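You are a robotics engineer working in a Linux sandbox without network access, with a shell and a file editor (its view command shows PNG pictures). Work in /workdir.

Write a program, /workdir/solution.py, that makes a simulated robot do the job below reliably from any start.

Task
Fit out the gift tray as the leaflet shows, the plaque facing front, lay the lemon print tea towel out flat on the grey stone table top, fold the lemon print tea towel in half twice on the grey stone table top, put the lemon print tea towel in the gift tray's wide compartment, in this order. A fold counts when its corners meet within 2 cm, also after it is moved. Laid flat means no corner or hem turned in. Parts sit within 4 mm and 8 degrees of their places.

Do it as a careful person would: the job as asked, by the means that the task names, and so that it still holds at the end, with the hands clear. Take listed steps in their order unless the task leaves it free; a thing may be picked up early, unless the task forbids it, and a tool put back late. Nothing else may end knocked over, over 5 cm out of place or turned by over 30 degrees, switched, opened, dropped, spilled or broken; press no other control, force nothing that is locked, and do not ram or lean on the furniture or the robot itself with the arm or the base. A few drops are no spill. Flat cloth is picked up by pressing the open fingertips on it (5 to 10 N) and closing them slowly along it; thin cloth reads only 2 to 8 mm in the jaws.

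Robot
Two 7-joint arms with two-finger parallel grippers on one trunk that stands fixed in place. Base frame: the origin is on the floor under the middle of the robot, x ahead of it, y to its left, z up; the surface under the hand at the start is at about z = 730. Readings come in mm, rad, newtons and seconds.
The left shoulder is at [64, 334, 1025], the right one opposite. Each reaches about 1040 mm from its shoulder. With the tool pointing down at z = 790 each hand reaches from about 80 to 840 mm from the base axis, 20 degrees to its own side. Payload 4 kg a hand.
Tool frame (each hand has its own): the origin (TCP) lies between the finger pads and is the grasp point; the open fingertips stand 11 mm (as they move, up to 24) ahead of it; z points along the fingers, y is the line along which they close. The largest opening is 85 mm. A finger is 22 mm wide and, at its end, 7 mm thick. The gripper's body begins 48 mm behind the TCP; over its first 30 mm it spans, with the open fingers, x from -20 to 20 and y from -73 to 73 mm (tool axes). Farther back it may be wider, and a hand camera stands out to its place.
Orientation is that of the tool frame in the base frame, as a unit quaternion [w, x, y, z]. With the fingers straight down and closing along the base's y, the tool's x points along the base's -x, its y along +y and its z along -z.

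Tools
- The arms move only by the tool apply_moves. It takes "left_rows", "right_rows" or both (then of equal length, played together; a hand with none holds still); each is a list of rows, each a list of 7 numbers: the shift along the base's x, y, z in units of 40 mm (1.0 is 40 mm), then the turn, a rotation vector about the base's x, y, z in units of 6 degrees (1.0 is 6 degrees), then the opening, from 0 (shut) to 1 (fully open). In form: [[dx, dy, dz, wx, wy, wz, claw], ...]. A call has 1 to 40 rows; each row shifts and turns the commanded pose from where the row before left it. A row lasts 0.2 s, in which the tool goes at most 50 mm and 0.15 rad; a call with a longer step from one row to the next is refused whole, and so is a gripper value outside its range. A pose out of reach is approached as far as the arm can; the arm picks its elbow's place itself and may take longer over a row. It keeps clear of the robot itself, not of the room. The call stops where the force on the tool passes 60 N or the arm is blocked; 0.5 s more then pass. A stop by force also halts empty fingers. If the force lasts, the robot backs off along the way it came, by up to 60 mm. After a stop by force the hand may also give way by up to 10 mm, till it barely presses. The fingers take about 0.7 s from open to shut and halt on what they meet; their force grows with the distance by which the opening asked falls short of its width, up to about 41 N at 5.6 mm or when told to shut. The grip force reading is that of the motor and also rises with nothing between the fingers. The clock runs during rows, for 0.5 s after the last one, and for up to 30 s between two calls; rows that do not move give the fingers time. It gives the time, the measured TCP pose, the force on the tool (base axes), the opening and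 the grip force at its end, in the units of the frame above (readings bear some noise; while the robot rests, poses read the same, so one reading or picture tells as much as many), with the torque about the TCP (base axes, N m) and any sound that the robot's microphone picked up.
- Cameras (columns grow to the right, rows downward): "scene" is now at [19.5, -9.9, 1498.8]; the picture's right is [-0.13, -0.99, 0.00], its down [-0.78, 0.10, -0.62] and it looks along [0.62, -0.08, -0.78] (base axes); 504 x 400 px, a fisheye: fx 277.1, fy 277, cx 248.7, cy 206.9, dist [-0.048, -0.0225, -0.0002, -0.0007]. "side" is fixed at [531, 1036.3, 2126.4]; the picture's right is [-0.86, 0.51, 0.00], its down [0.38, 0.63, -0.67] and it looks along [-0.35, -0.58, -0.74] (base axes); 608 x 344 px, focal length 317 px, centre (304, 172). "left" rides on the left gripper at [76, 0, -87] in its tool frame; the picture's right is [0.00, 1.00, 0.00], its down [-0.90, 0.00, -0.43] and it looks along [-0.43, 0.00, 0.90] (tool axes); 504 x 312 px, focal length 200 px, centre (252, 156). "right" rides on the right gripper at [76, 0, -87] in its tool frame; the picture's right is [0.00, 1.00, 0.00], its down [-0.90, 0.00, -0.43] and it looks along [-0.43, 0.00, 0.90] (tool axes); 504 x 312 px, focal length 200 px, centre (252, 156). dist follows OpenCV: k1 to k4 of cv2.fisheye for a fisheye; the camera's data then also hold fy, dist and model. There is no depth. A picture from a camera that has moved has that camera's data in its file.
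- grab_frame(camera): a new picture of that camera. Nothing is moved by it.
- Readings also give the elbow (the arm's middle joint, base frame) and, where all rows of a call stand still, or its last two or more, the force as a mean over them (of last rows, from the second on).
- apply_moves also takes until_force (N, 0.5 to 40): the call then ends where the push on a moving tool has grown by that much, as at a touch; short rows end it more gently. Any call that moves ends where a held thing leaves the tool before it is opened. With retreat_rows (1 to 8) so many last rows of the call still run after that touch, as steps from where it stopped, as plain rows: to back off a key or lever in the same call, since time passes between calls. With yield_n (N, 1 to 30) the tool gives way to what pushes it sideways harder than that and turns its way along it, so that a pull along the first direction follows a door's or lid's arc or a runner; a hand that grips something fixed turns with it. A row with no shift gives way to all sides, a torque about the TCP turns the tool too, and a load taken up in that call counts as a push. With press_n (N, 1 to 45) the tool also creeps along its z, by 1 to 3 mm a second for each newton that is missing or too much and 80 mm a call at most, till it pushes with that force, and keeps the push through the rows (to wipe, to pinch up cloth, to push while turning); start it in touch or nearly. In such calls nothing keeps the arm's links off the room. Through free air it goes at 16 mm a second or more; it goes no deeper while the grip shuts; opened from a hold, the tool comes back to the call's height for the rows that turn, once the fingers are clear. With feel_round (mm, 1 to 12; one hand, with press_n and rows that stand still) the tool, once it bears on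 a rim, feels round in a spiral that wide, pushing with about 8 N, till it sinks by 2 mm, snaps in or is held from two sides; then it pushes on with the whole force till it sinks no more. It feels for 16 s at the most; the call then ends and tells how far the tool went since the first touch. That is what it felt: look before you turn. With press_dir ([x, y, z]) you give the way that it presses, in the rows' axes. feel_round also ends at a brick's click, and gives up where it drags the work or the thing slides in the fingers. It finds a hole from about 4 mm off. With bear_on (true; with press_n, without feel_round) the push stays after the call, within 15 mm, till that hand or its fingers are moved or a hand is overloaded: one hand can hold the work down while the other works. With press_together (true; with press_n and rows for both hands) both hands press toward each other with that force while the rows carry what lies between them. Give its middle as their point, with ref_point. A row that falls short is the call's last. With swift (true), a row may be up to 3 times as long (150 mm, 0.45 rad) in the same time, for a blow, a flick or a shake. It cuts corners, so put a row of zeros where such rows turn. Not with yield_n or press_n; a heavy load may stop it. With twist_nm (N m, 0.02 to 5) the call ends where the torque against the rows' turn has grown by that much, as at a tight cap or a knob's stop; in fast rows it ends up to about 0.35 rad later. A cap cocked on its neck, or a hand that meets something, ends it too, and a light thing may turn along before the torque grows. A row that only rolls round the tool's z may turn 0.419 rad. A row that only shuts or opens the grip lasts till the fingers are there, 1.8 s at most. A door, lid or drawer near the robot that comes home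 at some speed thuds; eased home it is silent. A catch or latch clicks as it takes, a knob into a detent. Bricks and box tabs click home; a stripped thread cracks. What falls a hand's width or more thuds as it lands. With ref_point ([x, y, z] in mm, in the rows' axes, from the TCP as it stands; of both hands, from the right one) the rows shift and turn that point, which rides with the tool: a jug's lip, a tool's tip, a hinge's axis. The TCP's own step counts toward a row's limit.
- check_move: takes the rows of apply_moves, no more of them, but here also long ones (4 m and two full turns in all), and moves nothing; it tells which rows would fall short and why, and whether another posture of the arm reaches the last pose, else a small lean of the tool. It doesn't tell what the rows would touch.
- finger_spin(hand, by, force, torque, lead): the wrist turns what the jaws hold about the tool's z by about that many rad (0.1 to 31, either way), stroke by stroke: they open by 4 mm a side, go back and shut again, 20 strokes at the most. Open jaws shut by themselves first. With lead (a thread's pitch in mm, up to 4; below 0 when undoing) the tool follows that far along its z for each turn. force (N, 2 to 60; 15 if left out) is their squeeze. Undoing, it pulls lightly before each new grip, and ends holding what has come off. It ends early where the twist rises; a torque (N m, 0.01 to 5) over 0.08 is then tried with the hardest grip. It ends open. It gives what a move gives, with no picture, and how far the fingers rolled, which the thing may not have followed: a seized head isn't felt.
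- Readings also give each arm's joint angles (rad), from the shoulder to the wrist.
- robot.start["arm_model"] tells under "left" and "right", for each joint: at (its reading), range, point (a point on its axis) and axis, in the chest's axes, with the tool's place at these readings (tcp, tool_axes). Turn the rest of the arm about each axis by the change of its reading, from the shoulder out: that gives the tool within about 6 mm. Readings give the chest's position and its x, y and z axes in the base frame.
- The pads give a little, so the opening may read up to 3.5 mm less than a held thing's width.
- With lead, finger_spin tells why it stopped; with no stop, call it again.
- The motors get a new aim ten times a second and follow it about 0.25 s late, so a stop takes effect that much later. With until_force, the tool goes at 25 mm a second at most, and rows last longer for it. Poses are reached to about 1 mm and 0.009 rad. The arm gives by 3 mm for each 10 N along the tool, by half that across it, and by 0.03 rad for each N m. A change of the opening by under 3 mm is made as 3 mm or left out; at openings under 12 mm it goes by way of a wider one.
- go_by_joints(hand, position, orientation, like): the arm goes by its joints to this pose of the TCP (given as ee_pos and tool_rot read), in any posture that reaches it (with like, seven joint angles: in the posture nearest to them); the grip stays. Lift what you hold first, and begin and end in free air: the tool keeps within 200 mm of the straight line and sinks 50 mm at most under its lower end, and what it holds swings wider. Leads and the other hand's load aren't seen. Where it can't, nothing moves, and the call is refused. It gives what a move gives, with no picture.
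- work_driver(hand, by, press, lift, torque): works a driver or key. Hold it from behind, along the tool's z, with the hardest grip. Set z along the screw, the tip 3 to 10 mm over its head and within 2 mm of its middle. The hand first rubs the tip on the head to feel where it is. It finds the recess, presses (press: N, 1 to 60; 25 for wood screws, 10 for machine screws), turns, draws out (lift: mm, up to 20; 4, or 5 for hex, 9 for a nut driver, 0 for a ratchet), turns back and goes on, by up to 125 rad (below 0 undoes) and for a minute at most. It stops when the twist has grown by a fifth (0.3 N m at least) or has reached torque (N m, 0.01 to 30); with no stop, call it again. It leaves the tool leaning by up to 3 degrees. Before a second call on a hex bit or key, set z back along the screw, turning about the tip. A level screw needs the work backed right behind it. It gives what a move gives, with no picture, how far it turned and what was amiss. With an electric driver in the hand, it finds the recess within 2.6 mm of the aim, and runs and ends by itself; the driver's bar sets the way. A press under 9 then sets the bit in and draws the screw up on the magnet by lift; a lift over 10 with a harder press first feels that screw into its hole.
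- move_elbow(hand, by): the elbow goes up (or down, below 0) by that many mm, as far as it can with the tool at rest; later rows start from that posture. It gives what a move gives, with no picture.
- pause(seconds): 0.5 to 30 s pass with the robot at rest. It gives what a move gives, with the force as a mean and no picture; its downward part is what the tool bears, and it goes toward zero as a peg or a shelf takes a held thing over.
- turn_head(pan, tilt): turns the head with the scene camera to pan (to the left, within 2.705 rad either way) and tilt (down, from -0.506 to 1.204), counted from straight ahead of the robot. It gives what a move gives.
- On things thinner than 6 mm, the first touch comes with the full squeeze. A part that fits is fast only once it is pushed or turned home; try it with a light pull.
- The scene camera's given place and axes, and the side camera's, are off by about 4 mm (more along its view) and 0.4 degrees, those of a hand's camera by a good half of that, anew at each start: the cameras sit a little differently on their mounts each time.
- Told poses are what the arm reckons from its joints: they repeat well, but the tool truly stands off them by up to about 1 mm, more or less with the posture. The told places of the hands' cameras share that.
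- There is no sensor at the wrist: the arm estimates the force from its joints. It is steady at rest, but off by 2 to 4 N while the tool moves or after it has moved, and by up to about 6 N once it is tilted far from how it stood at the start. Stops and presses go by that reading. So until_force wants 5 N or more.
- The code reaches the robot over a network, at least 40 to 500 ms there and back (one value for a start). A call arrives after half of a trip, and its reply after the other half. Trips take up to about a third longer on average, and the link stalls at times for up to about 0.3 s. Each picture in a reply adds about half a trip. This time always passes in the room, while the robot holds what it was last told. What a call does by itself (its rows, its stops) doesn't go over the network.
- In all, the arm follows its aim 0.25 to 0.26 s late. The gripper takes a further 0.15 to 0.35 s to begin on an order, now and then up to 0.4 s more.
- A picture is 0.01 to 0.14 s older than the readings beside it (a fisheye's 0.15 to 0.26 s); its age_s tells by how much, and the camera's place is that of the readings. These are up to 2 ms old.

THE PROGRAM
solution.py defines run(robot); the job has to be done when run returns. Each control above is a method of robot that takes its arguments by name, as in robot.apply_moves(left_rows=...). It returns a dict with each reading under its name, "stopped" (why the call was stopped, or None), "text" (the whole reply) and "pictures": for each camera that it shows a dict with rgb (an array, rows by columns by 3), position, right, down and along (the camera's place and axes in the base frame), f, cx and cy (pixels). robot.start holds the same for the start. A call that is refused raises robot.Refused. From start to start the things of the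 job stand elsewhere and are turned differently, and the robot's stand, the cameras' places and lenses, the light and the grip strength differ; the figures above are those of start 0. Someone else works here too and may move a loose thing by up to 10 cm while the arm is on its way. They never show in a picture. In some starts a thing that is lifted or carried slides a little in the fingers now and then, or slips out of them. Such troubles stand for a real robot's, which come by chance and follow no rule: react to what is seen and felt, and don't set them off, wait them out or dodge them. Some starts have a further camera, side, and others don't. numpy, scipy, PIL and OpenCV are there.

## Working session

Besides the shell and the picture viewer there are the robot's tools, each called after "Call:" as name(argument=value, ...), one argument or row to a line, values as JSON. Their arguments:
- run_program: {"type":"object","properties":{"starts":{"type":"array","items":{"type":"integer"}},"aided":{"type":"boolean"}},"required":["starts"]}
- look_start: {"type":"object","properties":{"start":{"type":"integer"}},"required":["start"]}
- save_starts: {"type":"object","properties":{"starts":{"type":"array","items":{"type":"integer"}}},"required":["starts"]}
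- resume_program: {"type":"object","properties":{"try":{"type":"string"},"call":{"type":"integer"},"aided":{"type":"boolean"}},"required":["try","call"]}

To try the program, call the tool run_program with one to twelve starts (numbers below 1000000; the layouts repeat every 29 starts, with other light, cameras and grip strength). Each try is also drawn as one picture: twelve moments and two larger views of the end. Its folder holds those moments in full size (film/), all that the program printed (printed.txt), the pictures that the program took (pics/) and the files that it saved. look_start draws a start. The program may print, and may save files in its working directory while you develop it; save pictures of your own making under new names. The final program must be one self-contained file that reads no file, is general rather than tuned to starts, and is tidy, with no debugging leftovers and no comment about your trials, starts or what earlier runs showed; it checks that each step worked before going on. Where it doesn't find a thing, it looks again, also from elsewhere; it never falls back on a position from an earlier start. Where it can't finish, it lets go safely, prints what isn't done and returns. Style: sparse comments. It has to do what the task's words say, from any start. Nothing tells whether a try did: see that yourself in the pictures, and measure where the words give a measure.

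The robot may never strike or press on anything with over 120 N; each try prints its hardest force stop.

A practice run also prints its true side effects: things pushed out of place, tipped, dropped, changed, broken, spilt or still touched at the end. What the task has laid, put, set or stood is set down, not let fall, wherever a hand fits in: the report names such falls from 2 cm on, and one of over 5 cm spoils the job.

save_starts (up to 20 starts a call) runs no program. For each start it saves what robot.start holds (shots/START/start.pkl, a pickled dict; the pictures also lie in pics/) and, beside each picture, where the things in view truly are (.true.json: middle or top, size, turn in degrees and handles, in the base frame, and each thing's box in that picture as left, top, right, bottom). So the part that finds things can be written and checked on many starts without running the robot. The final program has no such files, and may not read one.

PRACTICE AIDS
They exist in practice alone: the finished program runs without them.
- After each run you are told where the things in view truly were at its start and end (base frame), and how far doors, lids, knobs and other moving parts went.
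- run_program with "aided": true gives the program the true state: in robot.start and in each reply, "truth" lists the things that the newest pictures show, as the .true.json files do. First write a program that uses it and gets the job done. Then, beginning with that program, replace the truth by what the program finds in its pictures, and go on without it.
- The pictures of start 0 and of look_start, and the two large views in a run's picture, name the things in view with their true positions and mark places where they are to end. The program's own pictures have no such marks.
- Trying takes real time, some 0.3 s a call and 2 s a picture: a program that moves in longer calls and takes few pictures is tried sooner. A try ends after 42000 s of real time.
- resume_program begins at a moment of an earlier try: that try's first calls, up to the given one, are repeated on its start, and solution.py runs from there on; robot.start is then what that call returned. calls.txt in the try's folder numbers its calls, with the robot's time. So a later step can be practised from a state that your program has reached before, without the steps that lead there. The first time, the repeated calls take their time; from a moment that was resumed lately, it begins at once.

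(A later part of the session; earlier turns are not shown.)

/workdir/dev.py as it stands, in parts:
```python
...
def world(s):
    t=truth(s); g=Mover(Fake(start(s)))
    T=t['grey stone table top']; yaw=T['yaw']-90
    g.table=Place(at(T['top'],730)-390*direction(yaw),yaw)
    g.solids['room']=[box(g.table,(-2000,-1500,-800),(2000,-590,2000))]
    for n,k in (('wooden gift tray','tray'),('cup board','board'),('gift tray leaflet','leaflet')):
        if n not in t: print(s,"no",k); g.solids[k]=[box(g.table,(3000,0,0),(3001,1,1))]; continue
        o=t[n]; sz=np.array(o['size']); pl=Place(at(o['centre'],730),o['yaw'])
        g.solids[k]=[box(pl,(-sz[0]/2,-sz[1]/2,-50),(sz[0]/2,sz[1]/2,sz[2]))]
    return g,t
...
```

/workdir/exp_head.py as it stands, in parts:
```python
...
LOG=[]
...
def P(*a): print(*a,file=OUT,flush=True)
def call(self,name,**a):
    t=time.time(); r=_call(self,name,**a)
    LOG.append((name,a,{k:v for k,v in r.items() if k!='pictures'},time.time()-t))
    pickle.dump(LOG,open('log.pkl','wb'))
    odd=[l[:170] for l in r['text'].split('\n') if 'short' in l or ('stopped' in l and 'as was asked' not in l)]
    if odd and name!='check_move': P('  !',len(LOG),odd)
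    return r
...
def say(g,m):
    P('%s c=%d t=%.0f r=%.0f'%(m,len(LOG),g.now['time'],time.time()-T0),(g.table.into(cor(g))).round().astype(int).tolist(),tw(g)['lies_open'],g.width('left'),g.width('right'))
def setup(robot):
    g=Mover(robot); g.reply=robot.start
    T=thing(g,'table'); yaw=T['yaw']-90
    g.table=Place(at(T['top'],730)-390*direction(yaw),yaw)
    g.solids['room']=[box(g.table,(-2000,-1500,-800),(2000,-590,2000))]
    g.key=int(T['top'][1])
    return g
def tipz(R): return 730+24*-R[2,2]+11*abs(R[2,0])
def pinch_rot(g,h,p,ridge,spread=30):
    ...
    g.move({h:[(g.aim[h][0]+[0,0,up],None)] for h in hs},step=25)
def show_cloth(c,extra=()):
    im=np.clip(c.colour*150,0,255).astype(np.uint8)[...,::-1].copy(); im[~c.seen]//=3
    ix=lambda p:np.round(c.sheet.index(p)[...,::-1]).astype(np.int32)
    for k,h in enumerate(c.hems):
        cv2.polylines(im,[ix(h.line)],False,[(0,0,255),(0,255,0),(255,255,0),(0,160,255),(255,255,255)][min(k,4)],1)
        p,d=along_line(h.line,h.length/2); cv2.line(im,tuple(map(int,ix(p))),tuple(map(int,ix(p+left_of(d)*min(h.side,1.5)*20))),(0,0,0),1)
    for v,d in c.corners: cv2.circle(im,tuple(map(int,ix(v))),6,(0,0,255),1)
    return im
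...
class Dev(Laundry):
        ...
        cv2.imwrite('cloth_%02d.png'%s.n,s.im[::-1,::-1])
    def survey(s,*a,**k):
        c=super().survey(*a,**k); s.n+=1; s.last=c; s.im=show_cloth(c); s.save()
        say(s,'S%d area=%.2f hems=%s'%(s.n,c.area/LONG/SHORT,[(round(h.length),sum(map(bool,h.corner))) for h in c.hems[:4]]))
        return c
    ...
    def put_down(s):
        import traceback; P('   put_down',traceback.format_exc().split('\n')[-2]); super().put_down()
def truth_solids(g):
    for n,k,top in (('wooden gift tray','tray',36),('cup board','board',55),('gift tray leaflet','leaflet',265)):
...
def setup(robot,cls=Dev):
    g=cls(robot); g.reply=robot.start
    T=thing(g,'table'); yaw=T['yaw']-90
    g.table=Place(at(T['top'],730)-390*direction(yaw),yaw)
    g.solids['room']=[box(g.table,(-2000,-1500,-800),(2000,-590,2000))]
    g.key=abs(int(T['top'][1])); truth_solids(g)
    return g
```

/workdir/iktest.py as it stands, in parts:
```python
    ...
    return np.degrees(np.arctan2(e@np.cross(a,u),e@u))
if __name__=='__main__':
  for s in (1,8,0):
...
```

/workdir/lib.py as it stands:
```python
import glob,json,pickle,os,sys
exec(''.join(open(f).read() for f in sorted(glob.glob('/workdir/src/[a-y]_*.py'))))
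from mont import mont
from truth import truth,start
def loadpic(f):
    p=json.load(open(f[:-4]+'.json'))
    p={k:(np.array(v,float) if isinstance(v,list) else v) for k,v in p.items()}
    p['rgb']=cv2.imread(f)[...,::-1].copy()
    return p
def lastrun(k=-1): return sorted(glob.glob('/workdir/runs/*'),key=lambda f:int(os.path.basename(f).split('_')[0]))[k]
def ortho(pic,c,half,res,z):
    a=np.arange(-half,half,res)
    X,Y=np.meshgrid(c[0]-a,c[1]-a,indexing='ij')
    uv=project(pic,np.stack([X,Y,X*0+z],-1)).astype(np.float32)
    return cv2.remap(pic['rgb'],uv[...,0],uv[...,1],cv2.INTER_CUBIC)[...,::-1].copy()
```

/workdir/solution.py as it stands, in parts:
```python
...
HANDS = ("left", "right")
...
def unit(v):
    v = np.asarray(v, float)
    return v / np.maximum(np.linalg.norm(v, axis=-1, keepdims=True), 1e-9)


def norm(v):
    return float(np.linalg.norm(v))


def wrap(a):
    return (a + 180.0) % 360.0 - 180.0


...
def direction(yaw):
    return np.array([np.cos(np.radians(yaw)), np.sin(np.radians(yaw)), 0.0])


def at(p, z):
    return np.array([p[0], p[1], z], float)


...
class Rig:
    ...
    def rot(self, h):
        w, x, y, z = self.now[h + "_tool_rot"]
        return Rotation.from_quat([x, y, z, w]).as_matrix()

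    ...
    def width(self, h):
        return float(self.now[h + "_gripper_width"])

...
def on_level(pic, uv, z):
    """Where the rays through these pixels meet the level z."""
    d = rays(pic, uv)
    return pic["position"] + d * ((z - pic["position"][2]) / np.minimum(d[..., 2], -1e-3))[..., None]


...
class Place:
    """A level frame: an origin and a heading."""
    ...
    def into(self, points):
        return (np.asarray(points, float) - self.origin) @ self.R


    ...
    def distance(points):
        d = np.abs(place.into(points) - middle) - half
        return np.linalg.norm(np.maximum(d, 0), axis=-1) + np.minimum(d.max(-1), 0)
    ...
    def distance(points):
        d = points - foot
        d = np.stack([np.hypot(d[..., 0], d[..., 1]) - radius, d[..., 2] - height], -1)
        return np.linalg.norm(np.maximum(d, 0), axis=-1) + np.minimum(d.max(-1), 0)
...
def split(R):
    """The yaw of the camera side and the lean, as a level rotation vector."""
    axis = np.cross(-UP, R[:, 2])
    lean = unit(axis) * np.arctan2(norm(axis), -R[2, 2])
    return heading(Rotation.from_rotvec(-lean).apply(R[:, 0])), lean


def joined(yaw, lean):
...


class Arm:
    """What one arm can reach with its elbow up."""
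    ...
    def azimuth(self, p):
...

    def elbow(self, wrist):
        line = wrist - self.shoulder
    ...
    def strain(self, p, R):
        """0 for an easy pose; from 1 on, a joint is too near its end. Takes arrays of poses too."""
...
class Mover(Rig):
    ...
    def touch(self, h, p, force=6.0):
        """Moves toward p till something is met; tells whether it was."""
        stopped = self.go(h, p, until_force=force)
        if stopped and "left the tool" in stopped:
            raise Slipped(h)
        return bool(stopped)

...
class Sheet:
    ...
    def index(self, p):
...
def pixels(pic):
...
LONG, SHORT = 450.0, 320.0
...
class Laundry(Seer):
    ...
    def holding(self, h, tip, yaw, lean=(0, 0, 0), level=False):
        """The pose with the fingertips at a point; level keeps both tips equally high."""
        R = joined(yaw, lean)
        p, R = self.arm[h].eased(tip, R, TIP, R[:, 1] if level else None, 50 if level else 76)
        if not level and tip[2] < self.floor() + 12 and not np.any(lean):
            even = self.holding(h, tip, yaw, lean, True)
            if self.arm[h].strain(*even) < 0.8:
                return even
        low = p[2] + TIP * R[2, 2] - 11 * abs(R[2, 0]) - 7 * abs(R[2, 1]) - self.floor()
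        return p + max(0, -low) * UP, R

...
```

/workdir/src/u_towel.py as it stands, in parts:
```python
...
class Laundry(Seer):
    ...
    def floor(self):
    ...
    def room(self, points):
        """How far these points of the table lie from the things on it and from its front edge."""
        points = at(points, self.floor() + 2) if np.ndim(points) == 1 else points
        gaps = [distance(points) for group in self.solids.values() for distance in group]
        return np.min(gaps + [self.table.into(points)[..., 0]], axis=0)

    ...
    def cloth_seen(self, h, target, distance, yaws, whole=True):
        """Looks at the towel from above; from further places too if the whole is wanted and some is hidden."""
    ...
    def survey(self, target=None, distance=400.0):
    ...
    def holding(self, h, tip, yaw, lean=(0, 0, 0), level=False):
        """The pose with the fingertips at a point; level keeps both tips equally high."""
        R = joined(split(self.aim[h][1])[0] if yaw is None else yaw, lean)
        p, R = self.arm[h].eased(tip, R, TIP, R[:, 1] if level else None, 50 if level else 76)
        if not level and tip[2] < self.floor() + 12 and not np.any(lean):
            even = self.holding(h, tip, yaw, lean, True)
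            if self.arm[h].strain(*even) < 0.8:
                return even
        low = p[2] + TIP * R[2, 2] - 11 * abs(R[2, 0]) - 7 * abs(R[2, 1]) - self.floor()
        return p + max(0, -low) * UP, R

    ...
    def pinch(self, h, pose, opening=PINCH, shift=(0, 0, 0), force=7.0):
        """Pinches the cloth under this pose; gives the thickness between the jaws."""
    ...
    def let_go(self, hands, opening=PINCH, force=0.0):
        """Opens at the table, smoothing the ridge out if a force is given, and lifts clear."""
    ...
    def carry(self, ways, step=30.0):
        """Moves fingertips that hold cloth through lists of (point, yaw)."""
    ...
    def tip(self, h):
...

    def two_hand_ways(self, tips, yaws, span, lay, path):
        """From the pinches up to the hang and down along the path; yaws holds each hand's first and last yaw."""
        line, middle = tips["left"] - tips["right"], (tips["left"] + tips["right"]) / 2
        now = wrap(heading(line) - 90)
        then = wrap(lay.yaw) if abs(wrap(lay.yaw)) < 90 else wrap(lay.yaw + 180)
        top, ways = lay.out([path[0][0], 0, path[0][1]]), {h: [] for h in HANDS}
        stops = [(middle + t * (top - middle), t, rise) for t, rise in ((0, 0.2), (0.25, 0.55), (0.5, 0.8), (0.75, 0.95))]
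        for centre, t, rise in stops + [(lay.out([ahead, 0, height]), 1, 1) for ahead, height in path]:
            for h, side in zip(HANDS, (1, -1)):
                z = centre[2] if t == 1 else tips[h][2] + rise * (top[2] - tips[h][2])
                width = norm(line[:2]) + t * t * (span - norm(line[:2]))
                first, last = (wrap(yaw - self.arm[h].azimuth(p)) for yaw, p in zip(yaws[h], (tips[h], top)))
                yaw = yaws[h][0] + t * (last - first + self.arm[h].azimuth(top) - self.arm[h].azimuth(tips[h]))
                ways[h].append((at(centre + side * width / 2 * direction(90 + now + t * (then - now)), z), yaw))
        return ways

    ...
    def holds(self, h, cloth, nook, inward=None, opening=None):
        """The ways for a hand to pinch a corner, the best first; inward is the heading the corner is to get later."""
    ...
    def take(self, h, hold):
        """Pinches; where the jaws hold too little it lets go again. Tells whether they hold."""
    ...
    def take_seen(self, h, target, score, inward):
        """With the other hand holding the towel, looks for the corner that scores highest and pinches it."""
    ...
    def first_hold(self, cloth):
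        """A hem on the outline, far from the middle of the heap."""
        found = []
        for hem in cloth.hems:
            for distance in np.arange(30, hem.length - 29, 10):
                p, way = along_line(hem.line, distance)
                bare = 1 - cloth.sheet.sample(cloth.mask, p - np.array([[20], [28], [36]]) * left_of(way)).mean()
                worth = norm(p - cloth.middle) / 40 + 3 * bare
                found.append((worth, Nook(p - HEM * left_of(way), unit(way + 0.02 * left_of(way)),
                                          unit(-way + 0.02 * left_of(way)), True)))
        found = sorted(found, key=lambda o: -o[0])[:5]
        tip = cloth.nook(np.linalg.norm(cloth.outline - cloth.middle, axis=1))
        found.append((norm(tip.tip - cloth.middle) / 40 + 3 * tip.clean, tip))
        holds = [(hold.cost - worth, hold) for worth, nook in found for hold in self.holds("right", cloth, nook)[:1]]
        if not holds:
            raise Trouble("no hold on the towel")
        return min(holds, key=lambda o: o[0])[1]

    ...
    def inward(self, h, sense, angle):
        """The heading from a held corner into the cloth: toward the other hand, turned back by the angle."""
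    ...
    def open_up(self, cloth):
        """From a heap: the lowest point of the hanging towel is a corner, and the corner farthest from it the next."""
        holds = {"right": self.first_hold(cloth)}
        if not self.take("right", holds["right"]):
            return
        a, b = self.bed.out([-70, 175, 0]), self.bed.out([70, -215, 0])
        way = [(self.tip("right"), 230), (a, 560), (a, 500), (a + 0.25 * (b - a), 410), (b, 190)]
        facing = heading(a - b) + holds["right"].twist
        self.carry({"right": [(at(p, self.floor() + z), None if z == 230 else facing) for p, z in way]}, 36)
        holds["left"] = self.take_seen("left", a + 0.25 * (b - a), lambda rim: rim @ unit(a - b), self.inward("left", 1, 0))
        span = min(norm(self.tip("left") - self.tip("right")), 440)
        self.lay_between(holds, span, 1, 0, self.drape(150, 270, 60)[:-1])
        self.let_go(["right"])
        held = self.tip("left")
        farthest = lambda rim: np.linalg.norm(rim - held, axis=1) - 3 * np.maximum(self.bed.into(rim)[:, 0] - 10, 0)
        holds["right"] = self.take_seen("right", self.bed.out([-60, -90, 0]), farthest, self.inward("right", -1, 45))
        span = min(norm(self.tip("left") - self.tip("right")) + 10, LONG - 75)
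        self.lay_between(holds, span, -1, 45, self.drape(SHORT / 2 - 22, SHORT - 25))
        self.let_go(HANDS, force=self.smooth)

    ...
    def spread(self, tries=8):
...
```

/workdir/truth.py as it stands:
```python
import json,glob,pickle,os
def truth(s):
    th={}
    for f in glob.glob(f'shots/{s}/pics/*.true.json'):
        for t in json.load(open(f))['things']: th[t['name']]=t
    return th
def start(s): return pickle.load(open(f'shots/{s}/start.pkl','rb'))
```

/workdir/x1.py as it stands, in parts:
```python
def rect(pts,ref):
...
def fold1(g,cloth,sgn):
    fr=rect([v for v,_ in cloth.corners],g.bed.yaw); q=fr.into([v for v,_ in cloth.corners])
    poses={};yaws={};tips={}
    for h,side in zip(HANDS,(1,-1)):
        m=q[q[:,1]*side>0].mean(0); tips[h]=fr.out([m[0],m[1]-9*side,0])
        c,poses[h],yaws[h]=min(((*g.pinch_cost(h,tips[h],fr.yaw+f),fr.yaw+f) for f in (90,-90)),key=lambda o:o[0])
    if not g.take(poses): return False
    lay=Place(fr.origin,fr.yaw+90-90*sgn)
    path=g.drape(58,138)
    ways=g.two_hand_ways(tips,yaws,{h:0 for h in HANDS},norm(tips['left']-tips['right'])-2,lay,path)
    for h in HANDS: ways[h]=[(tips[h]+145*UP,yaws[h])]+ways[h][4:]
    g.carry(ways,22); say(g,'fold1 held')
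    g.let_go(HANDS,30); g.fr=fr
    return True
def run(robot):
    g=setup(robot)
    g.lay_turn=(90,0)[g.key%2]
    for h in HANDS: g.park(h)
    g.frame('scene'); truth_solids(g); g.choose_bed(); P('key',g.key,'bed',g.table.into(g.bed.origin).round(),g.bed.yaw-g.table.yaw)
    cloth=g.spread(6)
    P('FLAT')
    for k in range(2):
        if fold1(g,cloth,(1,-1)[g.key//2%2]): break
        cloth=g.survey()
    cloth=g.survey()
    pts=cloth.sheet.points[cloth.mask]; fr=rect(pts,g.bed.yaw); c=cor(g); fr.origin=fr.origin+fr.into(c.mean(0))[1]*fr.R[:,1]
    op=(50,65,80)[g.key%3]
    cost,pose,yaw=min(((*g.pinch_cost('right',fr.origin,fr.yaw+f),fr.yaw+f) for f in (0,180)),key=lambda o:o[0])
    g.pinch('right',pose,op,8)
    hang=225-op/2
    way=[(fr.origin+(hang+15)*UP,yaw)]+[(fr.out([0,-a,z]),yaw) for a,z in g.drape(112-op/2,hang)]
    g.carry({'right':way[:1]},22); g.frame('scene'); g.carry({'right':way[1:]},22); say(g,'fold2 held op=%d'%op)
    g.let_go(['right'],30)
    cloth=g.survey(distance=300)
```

```bash
cd /workdir; python3 - <<'E'
s=open('src/u_towel.py').read()
s=s.replace('''        points = at(points, self.floor() + 2) if np.ndim(points) == 1 else points
        gaps = [distance(points) for group in self.solids.values() for distance in group]
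''','''        gaps = [distance(points) for name, group in self.solids.items() if name != "arm" for distance in group]
''')
s=s.replace('''                first, last = (wrap(yaw - self.arm[h].azimuth(p)) for yaw, p in zip(yaws[h], (tips[h], top)))
                yaw = yaws[h][0] + t * (last - first + self.arm[h].azimuth(top) - self.arm[h].azimuth(tips[h]))
''','''                goal = top + side * span / 2 * direction(90 + then)
                yaw = yaws[h][0] + t * self.swing(h, tips[h], yaws[h][0], goal, yaws[h][1])
''')
s=s.replace('''    def two_hand_ways(''','''    def swing(self, h, p, yaw, q, wanted):
        """The turn from one yaw at p toward another at q that the wrist can make."""
        here, there = self.arm[h].azimuth(p), self.arm[h].azimuth(q)
        return np.clip(wrap(wanted - there), -130, 130) - wrap(yaw - here) + there - here

    def two_hand_ways(''')
a=s.index("        way = [(self.tip(\"right\"), 230)"); b=s.index('        holds["left"] = self.take_seen("left", a + 0.25')
s=s[:a]+'''        p, yaw = self.tip("right"), holds["right"].yaw
        swing = self.swing("right", p, yaw, b, self.inward("right", 1, 0) + holds["right"].twist)
        way = [(p, 230, 0), (a, 560, 0.5), (a, 500, 0.5), (a + 0.25 * (b - a), 410, 0.6), (b, 190, 1)]
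        self.carry({"right": [(at(q, self.floor() + z), yaw + t * swing) for q, z, t in way]}, 36)
'''+s[b:]
s=s.replace('''        holds = [(hold.cost - worth, hold) for worth, nook in found for hold in self.holds("right", cloth, nook)[:1]]
''','''        holds = [(hold.cost - worth, hold) for worth, nook in found
                 for hold in self.holds("right", cloth, nook, self.inward("right", 1, 0))[:1]]
''')
s=s.replace("        R = joined(split(self.aim[h][1])[0] if yaw is None else yaw, lean)\n","        R = joined(yaw, lean)\n")
open('src/u_towel.py','w').write(s)

s=open('exp_head.py').read()
a=s.index("def tipz"); b=s.index("def show_cloth")
s=s[:a]+s[b:]
a=s.index("def setup(robot):"); b=s.index("def show_cloth")
s=s[:a]+s[b:]
s=s.replace("for v,d in c.corners: cv2.circle(im,tuple(map(int,ix(v))),6,(0,0,255),1)","for n in c.corners: cv2.circle(im,tuple(map(int,ix(n.tip))),5,(0,0,255),1)")
s=s.replace("def survey(s,*a,**k):\n        c=super().survey(*a,**k)","def cloth_seen(s,*a,**k):\n        c=super().cloth_seen(*a,**k)")
s=s.replace("say(s,'S%d area=%.2f hems=%s'%(s.n,c.area/LONG/SHORT,[(round(h.length),sum(map(bool,h.corner))) for h in c.hems[:4]]))","say(s,'S%d%s a=%.2f n=%d'%(s.n,a[0][0],c.area/LONG/SHORT,len(c.corners))+(str([round(h.length) for h in c.hems[:4]]) if c.area>.8*LONG*SHORT else ''))")
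s=s.replace("traceback.format_exc().split('\\n')[-2]","traceback.format_exc().split('\\n')[-2][11:]")
s=s.replace("    pickle.dump(LOG,open('log.pkl','wb'))\n","    if name=='grab_frame': pickle.dump(LOG,open('log.pkl','wb'))\n")
s+='''def guarded(f):
    def run(robot):
        try: f(robot)
        except Exception:
            import traceback; P(traceback.format_exc()[-500:])
        pickle.dump(LOG,open('log.pkl','wb'))
    return run
'''
open('exp_head.py','w').write(s)
s=open('dev.py').read()
s=s.replace("for v,d in c.corners: cv2.circle(im,tuple(map(int,ix(v))),6,(0,0,255),1)","for n in c.corners: cv2.circle(im,tuple(map(int,ix(n.tip))),5,(0,0,255),1)")
open('dev.py','w').write(s)
s=open('x1.py').read()
s=s.replace("fr=rect([v for v,_ in cloth.corners],g.bed.yaw); q=fr.into([v for v,_ in cloth.corners])","T=[n.tip for n in cloth.corners]; fr=rect(T,g.bed.yaw); q=fr.into(T)").replace("m[1]-9*side","m[1]-22*side")
s=s.replace("    if not g.take(poses): return False\n","""    for h in ('right','left'):
        if g.pinch(h,poses[h],50)<1.5: g.let_go([o for o in HANDS if g.width(o)<20]); return False
""")
s=s.replace("g.two_hand_ways(tips,yaws,{h:0 for h in HANDS},","g.two_hand_ways(tips,{h:(yaws[h],yaws[h]) for h in HANDS},")
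s=s.replace("g.pinch('right',pose,op,8)","g.pinch('right',pose,op,force=8)")
s=s.replace("def run(robot):","@guarded\ndef run(robot):")
s=s.replace("    g.lay_turn=(90,0)[g.key%2]\n","    g.anchor=g.key%2; g.opening=(50,58)[g.key//2%2]\n")
s=s.replace("P('key',g.key,","P('key',g.key,'anchor',g.anchor,g.opening,").replace("g.spread(6)","g.spread(5)")
open('x1.py','w').write(s)
E
cat > fake.py <<'E'
"""kinematic stand-in for the robot, to catch errors before a real try"""
import sys,os,runpy,numpy as np,cv2,time
from scipy.spatial.transform import Rotation
import lib
from truth import truth,start
class Refused(Exception): pass
class Bot:
    Refused=Refused
    def __init__(b,s,shape):
        b.start=dict(start(s)); t=truth(s); b.start['truth']=list(t.values()); b.now={k:v for k,v in b.start.items() if k!='pictures'}; b.t=0; b.shape=shape
        T=t['grey stone table top']; y=T['yaw']-90; b.table=lib.Place(lib.at(T['top'],730)-390*lib.direction(y),y)
        b.arm={h:lib.Arm(h,b.start) for h in lib.HANDS}; b.worst=0
    def pose(b,h):
        w,x,y,z=b.now[h+'_tool_rot']; return np.array(b.now[h+'_ee_pos'],float),Rotation.from_quat([x,y,z,w]).as_matrix()
    def reply(b,**k): b.now['time']=b.t; return dict(b.now,**{'text':'','stopped':None,'pictures':{},**k})
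    def apply_moves(b,**a):
        stop=None
        for h in lib.HANDS:
            rows=a.get(h+'_rows')
            if not rows: continue
            p,R=b.pose(h); assert len(rows)<=40
            for r in rows:
                r=np.array(r); assert np.linalg.norm(r[:3])*40<=50.01 and np.linalg.norm(r[3:6])*6<=8.6,r
                p=p+r[:3]*40; R=Rotation.from_rotvec(np.radians(r[3:6]*6)).as_matrix()@R
                s=b.arm[h].strain(p,R)
                if s>1.25 and b.t>6: print('   strain',h,round(float(s),1),b.table.into(p).round(),round(lib.split(R)[0]),round(np.degrees(lib.norm(lib.split(R)[1]))))
            if 'until_force' in a: p=p+[0,0,14]; stop='touch'
            x,y,z,w=Rotation.from_matrix(R).as_quat(); b.now[h+'_ee_pos']=p.tolist(); b.now[h+'_tool_rot']=[w,x,y,z]
            b.now[h+'_gripper_width']=max(rows[-1][6]*85,2.7); b.now[h+'_elbow']=b.arm[h].elbow(p-310*R[:,2]).tolist(); n=len(rows)
        b.t+=n*.2+.5
        return b.reply(stopped=stop)
    def move_elbow(b,**a): return b.reply()
    def turn_head(b,**a): return b.reply()
    def pause(b,**a): return b.reply()
    def grab_frame(b,camera):
        pic=dict(b.start['pictures'][camera])
        if camera in lib.HANDS:
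            p,R=b.pose(camera); pic.update(position=p+R@lib.CAMERA_AT,right=R[:,1],down=R@lib.unit([-.9,0,-.43]),along=R@lib.unit([-.43,0,.9]))
            q=b.table.into(lib.on_level(pic,lib.pixels(pic),733)); im=np.full(pic['rgb'].shape,160,np.uint8)
            c,half=b.shape(b); d=np.minimum(half[0]-abs(q[...,0]-c[0]),half[1]-abs(q[...,1]-c[1]))
            im[d>0]=(240,235,185); im[abs(d-13)<3]=(60,70,150); pic['rgb']=cv2.GaussianBlur(im,(0,0),.6)
        return b.reply(pictures={camera:pic})
if __name__=='__main__':
    os.makedirs('/tmp/fk',exist_ok=True); os.chdir('/tmp/fk')
    def shape(b):
        if b.t<40: return (200,0),(110,170)
        if b.t<85: return (240,0),(155,205)
        return (240,0),(160,225)
    for s in map(int,sys.argv[1:]):
        t=time.time(); b=Bot(s,shape); runpy.run_path('/workdir/solution.py')['run'](b); print('start',s,'sim',round(b.t),'cpu',round(time.time()-t,1))
        o=open('out.txt').read()
        if 'Error' in o or 'Trouble' in o or os.environ.get('V'): print(o[-int(os.environ.get('V',600)):])
E
cat src/[a-y]_*.py exp_head.py x1.py > solution.py; V=1500 python3 fake.py 11; python3 fake.py 8 0 7 28
```

```text
Traceback (most recent call last):
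  File "/workdir/fake.py", line 50, in <module>
    t=time.time(); b=Bot(s,shape); runpy.run_path('/workdir/solution.py')['run'](b); print('start',s,'sim',round(b.t),'cpu',round(time.time()-t,1))
                     ~~~^^^^^^^^^
  File "/workdir/fake.py", line 10, in __init__
    b.start=dict(start(s)); t=truth(s); b.start['truth']=list(t.values()); b.now={k:v for k,v in b.start.items() if k!='pictures'}; b.t=0; b.shape=shape
                 ~~~~~^^^
  File "/workdir/truth.py", line 7, in start
    def start(s): return pickle.load(open(f'shots/{s}/start.pkl','rb'))
                                     ~~~~^^^^^^^^^^^^^^^^^^^^^^^^^^^^^
FileNotFoundError: [Errno 2] No such file or directory: 'shots/11/start.pkl'
Traceback (most recent call last):
  File "/workdir/fake.py", line 50, in <module>
    t=time.time(); b=Bot(s,shape); runpy.run_path('/workdir/solution.py')['run'](b); print('start',s,'sim',round(b.t),'cpu',round(time.time()-t,1))
                     ~~~^^^^^^^^^
  File "/workdir/fake.py", line 10, in __init__
    b.start=dict(start(s)); t=truth(s); b.start['truth']=list(t.values()); b.now={k:v for k,v in b.start.items() if k!='pictures'}; b.t=0; b.shape=shape
                 ~~~~~^^^
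  File "/workdir/truth.py", line 7, in start
    def start(s): return pickle.load(open(f'shots/{s}/start.pkl','rb'))
                                     ~~~~^^^^^^^^^^^^^^^^^^^^^^^^^^^^^
FileNotFoundError: [Errno 2] No such file or directory: 'shots/8/start.pkl'
```

```bash
cd /workdir; sed -i "s#f'shots/#f'/workdir/shots/#g" truth.py; V=1200 python3 fake.py 11 2>&1 | cut -c1-160; python3 fake.py 8 0 7 28 2>&1 | cut -c1-160
```

```text
   strain left 1.3 [329. 262. 200.] -85 10
start 11 sim 217 cpu 6.8
 [118, -180, 1], [253, -65, 1]] 0.28 85.0 85.0
   pinch right 2.7 lean 0 z 730 c=38
   pinch left 2.7 lean 0 z 730 c=41
   carried [2.7, 2.7] span 409
S6r a=1.00 n=4[427, 298, 298, 256] c=51 t=119 r=4 [[220, -23, 1], [102, 67, 1], [118, -180, 1], [253, -65, 1]] 0.28 85.0 85.0
   pinch right 2.7 lean 0 z 730 c=54
   pinch left 2.7 lean 28 z 735 c=57
   carried [2.7, 2.7] span 414
S7r a=1.00 n=4[430, 427, 298, 298] c=67 t=156 r=5 [[220, -23, 1], [102, 67, 1], [118, -180, 1], [253, -65, 1]] 0.28 85.0 85.0
   pinch right 2.7 lean 0 z 730 c=70
   pinch left 2.7 lean 0 z 730 c=73
   carried [2.7, 2.7] span 413
S8r a=1.00 n=4[427, 298, 298, 256] c=83 t=193 r=6 [[220, -23, 1], [102, 67, 1], [118, -180, 1], [253, -65, 1]] 0.28 85.0 85.0
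   pinch right 2.7 lean 0 z 730 c=86
   pinch left 2.7 lean 28 z 735 c=89
   carried [2.7, 2.7] span 414
Traceback (most recent call last):
  File "/workdir/solution.py", line 1133, in run
    try: f(robot)
         ~^^^^^^^
  File "/workdir/solution.py", line 1162, in run
    cloth=g.spread(5)
  File "/workdir/solution.py", line 1051, in spread
    raise Trouble("the towel does not come to lie flat")
<run_path>.Trouble: the towel does not come to lie flat


start 8 sim 200 cpu 6.0
2.7] span 308
S8r a=1.00 n=4[429, 429, 298, 297] c=77 t=178 r=5 [[259, 20, 1], [114, 100, 1], [133, -149, 1], [294, -21, 6]] 0.3 85.0 85.0
   pinch right 2.7 lean 0 z 730 c=80
   pinch left 2.7 lean 0 z 730 c=83
   carried [2.7, 2.7] span 309
Traceback (most recent call last):
  File "/workdir/solution.py", line 1133, in run
    try: f(robot)
         ~^^^^^^^
  File "/workdir/solution.py", line 1162, in run
    cloth=g.spread(5)
  File "/workdir/solution.py", line 1051, in spread
    raise Trouble("the towel does not come to lie flat")
<run_path>.Trouble: the towel does not come to lie flat


start 0 sim 282 cpu 7.5
an 0 z 730 c=106
   carried [2.7, 2.7] span 440
S13r a=0.83 n=2[300, 265, 183, 120] c=111 t=265 r=7 [[263, -5, 1], [141, 67, 1], [170, -185, 1], [328, -84, 1]] 0.32 2.7 85.0
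   pinch right 2.7 lean 0 z 730 c=114
   carried [2.7, 2.7] span 375
Traceback (most recent call last):
  File "/workdir/solution.py", line 1133, in run
    try: f(robot)
         ~^^^^^^^
  File "/workdir/solution.py", line 1162, in run
    cloth=g.spread(5)
  File "/workdir/solution.py", line 1051, in spread
    raise Trouble("the towel does not come to lie flat")
<run_path>.Trouble: the towel does not come to lie flat


   strain left 1.3 [368. 154. 200.] -95 6
start 7 sim 148 cpu 3.6
0, 298] c=63 t=148 r=4 [[225, -21, 1], [112, 93, 1], [79, -150, 1], [235, -28, 19]] 0.28 85.0 85.0
np.linalg.svd((pts-c)[:,:2]); y=heading(vt[1])
                                                     ~~~~~~~~~~~~~^^^^^^^^^^^^^^^
    u, s, vh = gufunc(a, signature=signature)
               ~~~~~~^^^^^^^^^^^^^^^^^^^^^^^^
numpy._core._exceptions._ArrayMemoryError: Unable to allocate 30.4 GiB for an array with shape (63900, 63900) and data type float64


start 28 sim 200 cpu 4.9
 2.7] span 377
S7r a=0.99 n=4[432, 426, 298, 297] c=71 t=176 r=4 [[251, 85, 1], [128, 189, 1], [113, -46, 1], [270, 71, 12]] 0.3 85.0 85.0
   pinch right 2.7 lean 4 z 731 c=74
   pinch left 2.7 lean 0 z 730 c=77
   carried [2.7, 2.7] span 395
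Traceback (most recent call last):
  File "/workdir/solution.py", line 1133, in run
    try: f(robot)
         ~^^^^^^^
  File "/workdir/solution.py", line 1162, in run
    cloth=g.spread(5)
  File "/workdir/solution.py", line 1051, in spread
    raise Trouble("the towel does not come to lie flat")
<run_path>.Trouble: the towel does not come to lie flat
```

```bash
cd /workdir; ls; wc -l src/*.py *.py; cat src/a_rig.py src/b_cam.py src/c_arm.py
```

```text
base0.py
cm.py
dev.py
exp_head.py
fake.py
iktest.py
lg.py
lib.py
mont.py
out.txt
pics
runs
shots
show.py
solution.py
src
start0
summ.py
summ.txt
t1.py
truth.py
v
x1.py
   144 src/a_rig.py
    35 src/b_cam.py
   134 src/c_arm.py
    96 src/d_motion.py
   126 src/e_see.py
   196 src/t_cloth.py
   333 src/u_towel.py
    29 base0.py
    11 cm.py
    41 dev.py
    73 exp_head.py
    52 fake.py
    34 iktest.py
     8 lg.py
    15 lib.py
    15 mont.py
     7 show.py
  1176 solution.py
     9 summ.py
    13 t1.py
     7 truth.py
    39 x1.py
  2593 total
import numpy as np
import cv2
from scipy import ndimage
from scipy.optimize import least_squares, minimize
from scipy.spatial.transform import Rotation

HANDS = ("left", "right")
JAW = 85.0
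CAMERA_AT = np.array([76.0, 0.0, -87.0])
UP = np.array([0.0, 0.0, 1.0])


class Trouble(Exception):
    pass


class Slipped(Trouble):
    pass


def unit(v):
    v = np.asarray(v, float)
    return v / np.maximum(np.linalg.norm(v, axis=-1, keepdims=True), 1e-9)


def norm(v):
    return float(np.linalg.norm(v))


def wrap(a):
    return (a + 180.0) % 360.0 - 180.0


def heading(v):
    return float(np.degrees(np.arctan2(v[1], v[0])))


def direction(yaw):
    return np.array([np.cos(np.radians(yaw)), np.sin(np.radians(yaw)), 0.0])


def at(p, z):
    return np.array([p[0], p[1], z], float)


def turn(axis, degrees):
    return Rotation.from_rotvec(unit(axis) * np.radians(degrees)).as_matrix()


def rotvec(R):
    return Rotation.from_matrix(R).as_rotvec()


def tool(yaw, pitch=0.0, roll=0.0):
    """Fingers down, camera side toward yaw; pitch swings the fingertips toward the camera side."""
    down = np.diag([1.0, -1.0, -1.0])
    return turn(UP, yaw) @ turn([0, 1, 0], -pitch) @ turn([1, 0, 0], roll) @ down


class Rig:
    """The robot, with its newest readings and the poses that were last commanded."""

    def __init__(self, robot):
        self.robot = robot
        self.now = dict(robot.start)
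        self.aim = {h: self.pose(h) for h in HANDS}
        self.claw = {h: float(np.clip(self.width(h) / JAW, 0, 1)) for h in HANDS}

    def call(self, name, **args):
        reply = getattr(self.robot, name)(**args)
        self.now.update(reply)
        self.reply = reply
        return reply

    def pos(self, h):
        return np.array(self.now[h + "_ee_pos"], float)

    def rot(self, h):
        w, x, y, z = self.now[h + "_tool_rot"]
        return Rotation.from_quat([x, y, z, w]).as_matrix()

    def pose(self, h):
        return self.pos(h), self.rot(h)

    def width(self, h):
        return float(self.now[h + "_gripper_width"])

    def force(self, h):
        return np.array(self.now[h + "_contact_force"], float)

    def joints(self, h):
        return np.array(self.now[h + "_joint angles"], float)

    def play(self, tracks, **options):
        """Plays equally long lists of (position, rotation, claw), one entry a row."""
        n = len(next(iter(tracks.values())))
        for i in range(0, n, 40):
            rows = {}
            for h, track in tracks.items():
                p0, R0 = self.aim[h]
                rows[h + "_rows"] = []
                for p, R, claw in track[i:i + 40]:
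                    row = [*((p - p0) / 40), *(np.degrees(rotvec(R @ R0.T)) / 6), np.clip(claw, 0, 1)]
                    rows[h + "_rows"].append([round(float(v), 5) for v in row])
                    p0, R0 = p, R
                self.aim[h], self.claw[h] = (p0, R0), claw
            reply = self.call("apply_moves", **rows, **options)
            stopped = reply["stopped"] or ("out of reach" if "out of reach" in reply["text"] else None)
            if stopped or "press_n" in options or "yield_n" in options:
                for h in tracks:
                    self.aim[h] = self.pose(h)
            if stopped:
                return stopped
        return None

    def move(self, goals, step=45.0, swing=8.0, **options):
        """Moves one or both hands through equally many waypoints (position, rotation[, claw])."""
        tracks = {h: [] for h in goals}
        last = {h: (*self.aim[h], self.claw[h]) for h in goals}
        for k in range(len(next(iter(goals.values())))):
            legs, n = {}, 1
            for h, way in goals.items():
                p0, R0, c0 = last[h]
                p = p0 if way[k][0] is None else np.asarray(way[k][0], float)
                R = R0 if way[k][1] is None else way[k][1]
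                c = way[k][2] if len(way[k]) > 2 else c0
                w = rotvec(R @ R0.T)
                n = max(n, int(np.ceil(norm(p - p0) / step)), int(np.ceil(np.degrees(norm(w)) / swing)))
                legs[h], last[h] = (p0, R0, p, w, c), (p, R, c)
            for h, (p0, R0, p, w, c) in legs.items():
                for t in np.arange(1, n + 1) / n:
                    tracks[h].append((p0 + t * (p - p0), Rotation.from_rotvec(t * w).as_matrix() @ R0, c))
        return self.play(tracks, **options)

    def go(self, h, p=None, R=None, claw=None, **options):
        return self.move({h: [(p, R, self.claw[h] if claw is None else claw)]}, **options)

    def grip(self, hands, opening, rows=1, **options):
        hands = [hands] if isinstance(hands, str) else hands
        return self.play({h: [(*self.aim[h], c) for c in np.linspace(self.claw[h], opening / JAW, rows + 1)[1:]]
                          for h in hands}, **options)

    def frame(self, camera):
        return self.call("grab_frame", camera=camera)["pictures"][camera]


def project(pic, points):
    """Pixels of base-frame points; far outside the picture for those behind the camera."""
    d = np.asarray(points, float) - pic["position"]
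    x, y, z = d @ pic["right"], d @ pic["down"], d @ pic["along"]
    if pic.get("model") == "fisheye":
        r = np.hypot(x, y) + 1e-9
        t = np.arctan2(r, z)
        k = pic["dist"]
        s = t * (1 + k[0] * t ** 2 + k[1] * t ** 4 + k[2] * t ** 6 + k[3] * t ** 8) / r
        seen = t < 1.05
    else:
        s = 1 / np.maximum(z, 1e-3)
        seen = z > 5
    uv = np.stack([pic["cx"] + pic["f"] * s * x, pic["cy"] + pic.get("fy", pic["f"]) * s * y], -1) - 0.5
    return np.where(seen[..., None], uv, -1e4)


def rays(pic, uv):
    uv = np.asarray(uv, float) + 0.5
    x, y = (uv[..., 0] - pic["cx"]) / pic["f"], (uv[..., 1] - pic["cy"]) / pic.get("fy", pic["f"])
    if pic.get("model") == "fisheye":
        r = np.hypot(x, y) + 1e-9
        k, t = pic["dist"], r
        for _ in range(12):
            t = np.minimum(r / (1 + k[0] * t ** 2 + k[1] * t ** 4 + k[2] * t ** 6 + k[3] * t ** 8), 1.4)
        x, y = x * np.tan(t) / r, y * np.tan(t) / r
    return x[..., None] * pic["right"] + y[..., None] * pic["down"] + pic["along"]


def on_level(pic, uv, z):
    """Where the rays through these pixels meet the level z."""
    d = rays(pic, uv)
    return pic["position"] + d * ((z - pic["position"][2]) / np.minimum(d[..., 2], -1e-3))[..., None]


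UPPER_ARM, FOREARM, HAND_LENGTH = 421.0, 314.0, 310.0


class Place:
    """A level frame: an origin and a heading."""

    def __init__(self, origin, yaw):
        self.origin, self.yaw = np.array(origin, float), float(wrap(yaw))
        self.R = turn(UP, self.yaw)

    def out(self, points):
        return np.asarray(points, float) @ self.R.T + self.origin

    def into(self, points):
        return (np.asarray(points, float) - self.origin) @ self.R


def box(place, low, high):
    """Signed distance to a box given in a frame."""
    middle, half = (np.add(low, high)) / 2, (np.subtract(high, low)) / 2

    def distance(points):
        d = np.abs(place.into(points) - middle) - half
        return np.linalg.norm(np.maximum(d, 0), axis=-1) + np.minimum(d.max(-1), 0)
    return distance


def post(foot, radius, height):
    """Signed distance to an upright cylinder."""
    def distance(points):
        d = points - foot
        d = np.stack([np.hypot(d[..., 0], d[..., 1]) - radius, d[..., 2] - height], -1)
        return np.linalg.norm(np.maximum(d, 0), axis=-1) + np.minimum(d.max(-1), 0)
    return distance


def spheres(middles, radii):
    """Signed distance to a set of spheres."""
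    return lambda points: (np.linalg.norm(points[..., None, :] - middles, axis=-1) - radii).min(-1)


def tip_ahead(opening):
    return 11 + 13.5 * np.sqrt(max(1 - (opening / JAW) ** 2.2, 0))


def hand_balls(opening):
    """Spheres (x, y, z, radius) that cover a hand, in its tool frame."""
    w, tip = opening / 2, tip_ahead(opening)
    half = [(x, w + 3.5, tip - z, 3.5) for x in (-7.5, 0, 7.5) for z in (3.5, 11, 19)]
    half += [(x, w + 7, tip - 30, 7) for x in (-6, 6)] + [(x, w + 10, tip - 45, 12) for x in (-7, 7)]
    knuckle = 52 + opening * 0.11
    half += [(x, (w + 10 + knuckle) / 2, tip - 60, 12) for x in (-8, 8)]
    half += [(x, y, z, 12) for x in (-8, 8) for y in (knuckle, 30) for z in (-60, -78)] + [(58, 26, -160, 20)]
    balls = half + [(x, -y, z, r) for x, y, z, r in half]
    balls += [(0, 0, -66, 18), (0, 0, -105, 39), (0, 0, -135, 40), (78, 0, -100, 22), (55, 0, -115, 18)]
    return np.array(balls + [(0, 0, z, 48) for z in (-170, -205, -240, -275, -310)])


def split(R):
    """The yaw of the camera side and the lean, as a level rotation vector."""
    axis = np.cross(-UP, R[:, 2])
    lean = unit(axis) * np.arctan2(norm(axis), -R[2, 2])
    return heading(Rotation.from_rotvec(-lean).apply(R[:, 0])), lean


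def joined(yaw, lean):
    return Rotation.from_rotvec(lean).as_matrix() @ tool(yaw)


class Arm:
    """What one arm can reach with its elbow up."""

    def __init__(self, hand, start):
        points = np.array(start["arm_model"][hand]["point"]) + start["chest position"]
        self.hand, self.shoulder = hand, at(points[0], points[1][2])

    def azimuth(self, p):
        return heading(p - self.shoulder)

    def elbow(self, wrist):
        line = wrist - self.shoulder
        d = np.clip(np.linalg.norm(line, axis=-1, keepdims=True), 120, UPPER_ARM + FOREARM - 0.1)
        along = (d * d + UPPER_ARM ** 2 - FOREARM ** 2) / (2 * d)
        line = unit(line)
        return self.shoulder + along * line + np.sqrt(UPPER_ARM ** 2 - along ** 2) * unit(UP - line * line[..., 2:])

    def strain(self, p, R):
        """0 for an easy pose; from 1 on, a joint is too near its end. Takes arrays of poses too."""
        angle = lambda a, b: np.degrees(np.arccos(np.clip((a * b).sum(-1), -1, 1)))
        wrist = p - HAND_LENGTH * R[..., 2]
        out = wrist - self.shoulder
        fore, side = unit(wrist - self.elbow(wrist)), unit(np.cross(UP, out))
        hinge = unit(np.cross(fore, R[..., 2]) + 0.1 * side)
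        hinge = hinge * np.where((hinge * side).sum(-1, keepdims=True) > 0, 1, -1)
        d, radius = np.linalg.norm(out, axis=-1), np.linalg.norm(out[..., :2], axis=-1)
        return np.max([0 * d, (d - 685) / 35, (315 - d) / 45, (220 - radius) / 70, (angle(fore, R[..., 2]) - 95) / 14,
                       (angle(-hinge, R[..., 1]) - 135) / 28, (angle(hinge, side) - 55) / 35], axis=0)

    def balls(self, p, R, opening):
        hand = hand_balls(opening)
        wrist = p - HAND_LENGTH * R[:, 2]
        elbow = self.elbow(wrist)
        links = np.vstack([np.linspace(wrist, elbow, 6)[1:], np.linspace(elbow, self.shoulder, 7)[1:]])
        return np.vstack([hand[:, :3] @ R.T + p, links]), np.r_[hand[:, 3], np.full(len(links), 55.0)]

    def eased(self, point, R, ahead=0.0, axis=None, most=76):
        """The pose that puts a point this far ahead of the TCP in its place, leant from R no more than is needed."""
        axis = direction(self.azimuth(point) - 90) if axis is None else axis
        leans = np.arange(-most, most + 1, 2.0)
        Rs = Rotation.from_rotvec(np.radians(leans)[:, None] * axis).as_matrix() @ R
        ps = point - ahead * Rs[..., 2]
        k = np.argmin(np.maximum(self.strain(ps, Rs), 0.5) + np.abs(leans) / 2000)
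        return ps[k], Rs[k]

    def between(self, a, b):
        """Poses from a to b that keep the wrist off the shoulder and the last joint off its end."""
        ends = []
        for p, R in (a, b):
            yaw, lean = split(R)
            wrist = p - HAND_LENGTH * R[:, 2]
            ends.append(np.r_[wrist[:2], p[2], lean, wrap(yaw - self.azimuth(wrist))])
        least = min(330, *(norm(e[:2] - self.shoulder[:2]) for e in ends))
        n = int(max(norm(ends[1][:3] - ends[0][:3]) / 60, abs(ends[1][6] - ends[0][6]) / 30,
                    norm(ends[1][3:6] - ends[0][3:6]) / 0.3)) + 1
        poses = []
        for t in np.arange(1, n) / n:
            e = ends[0] + t * (ends[1] - ends[0])
            out = at(e[:2] - self.shoulder[:2], 0)
            wrist = self.shoulder + unit(out) * max(norm(out), least + (330 - least) * np.sin(np.pi * t))
            R = joined(e[6] + heading(out), e[3:6])
            poses.append((at(wrist + HAND_LENGTH * R[:, 2], e[2]), R))
        return poses + [b]
```

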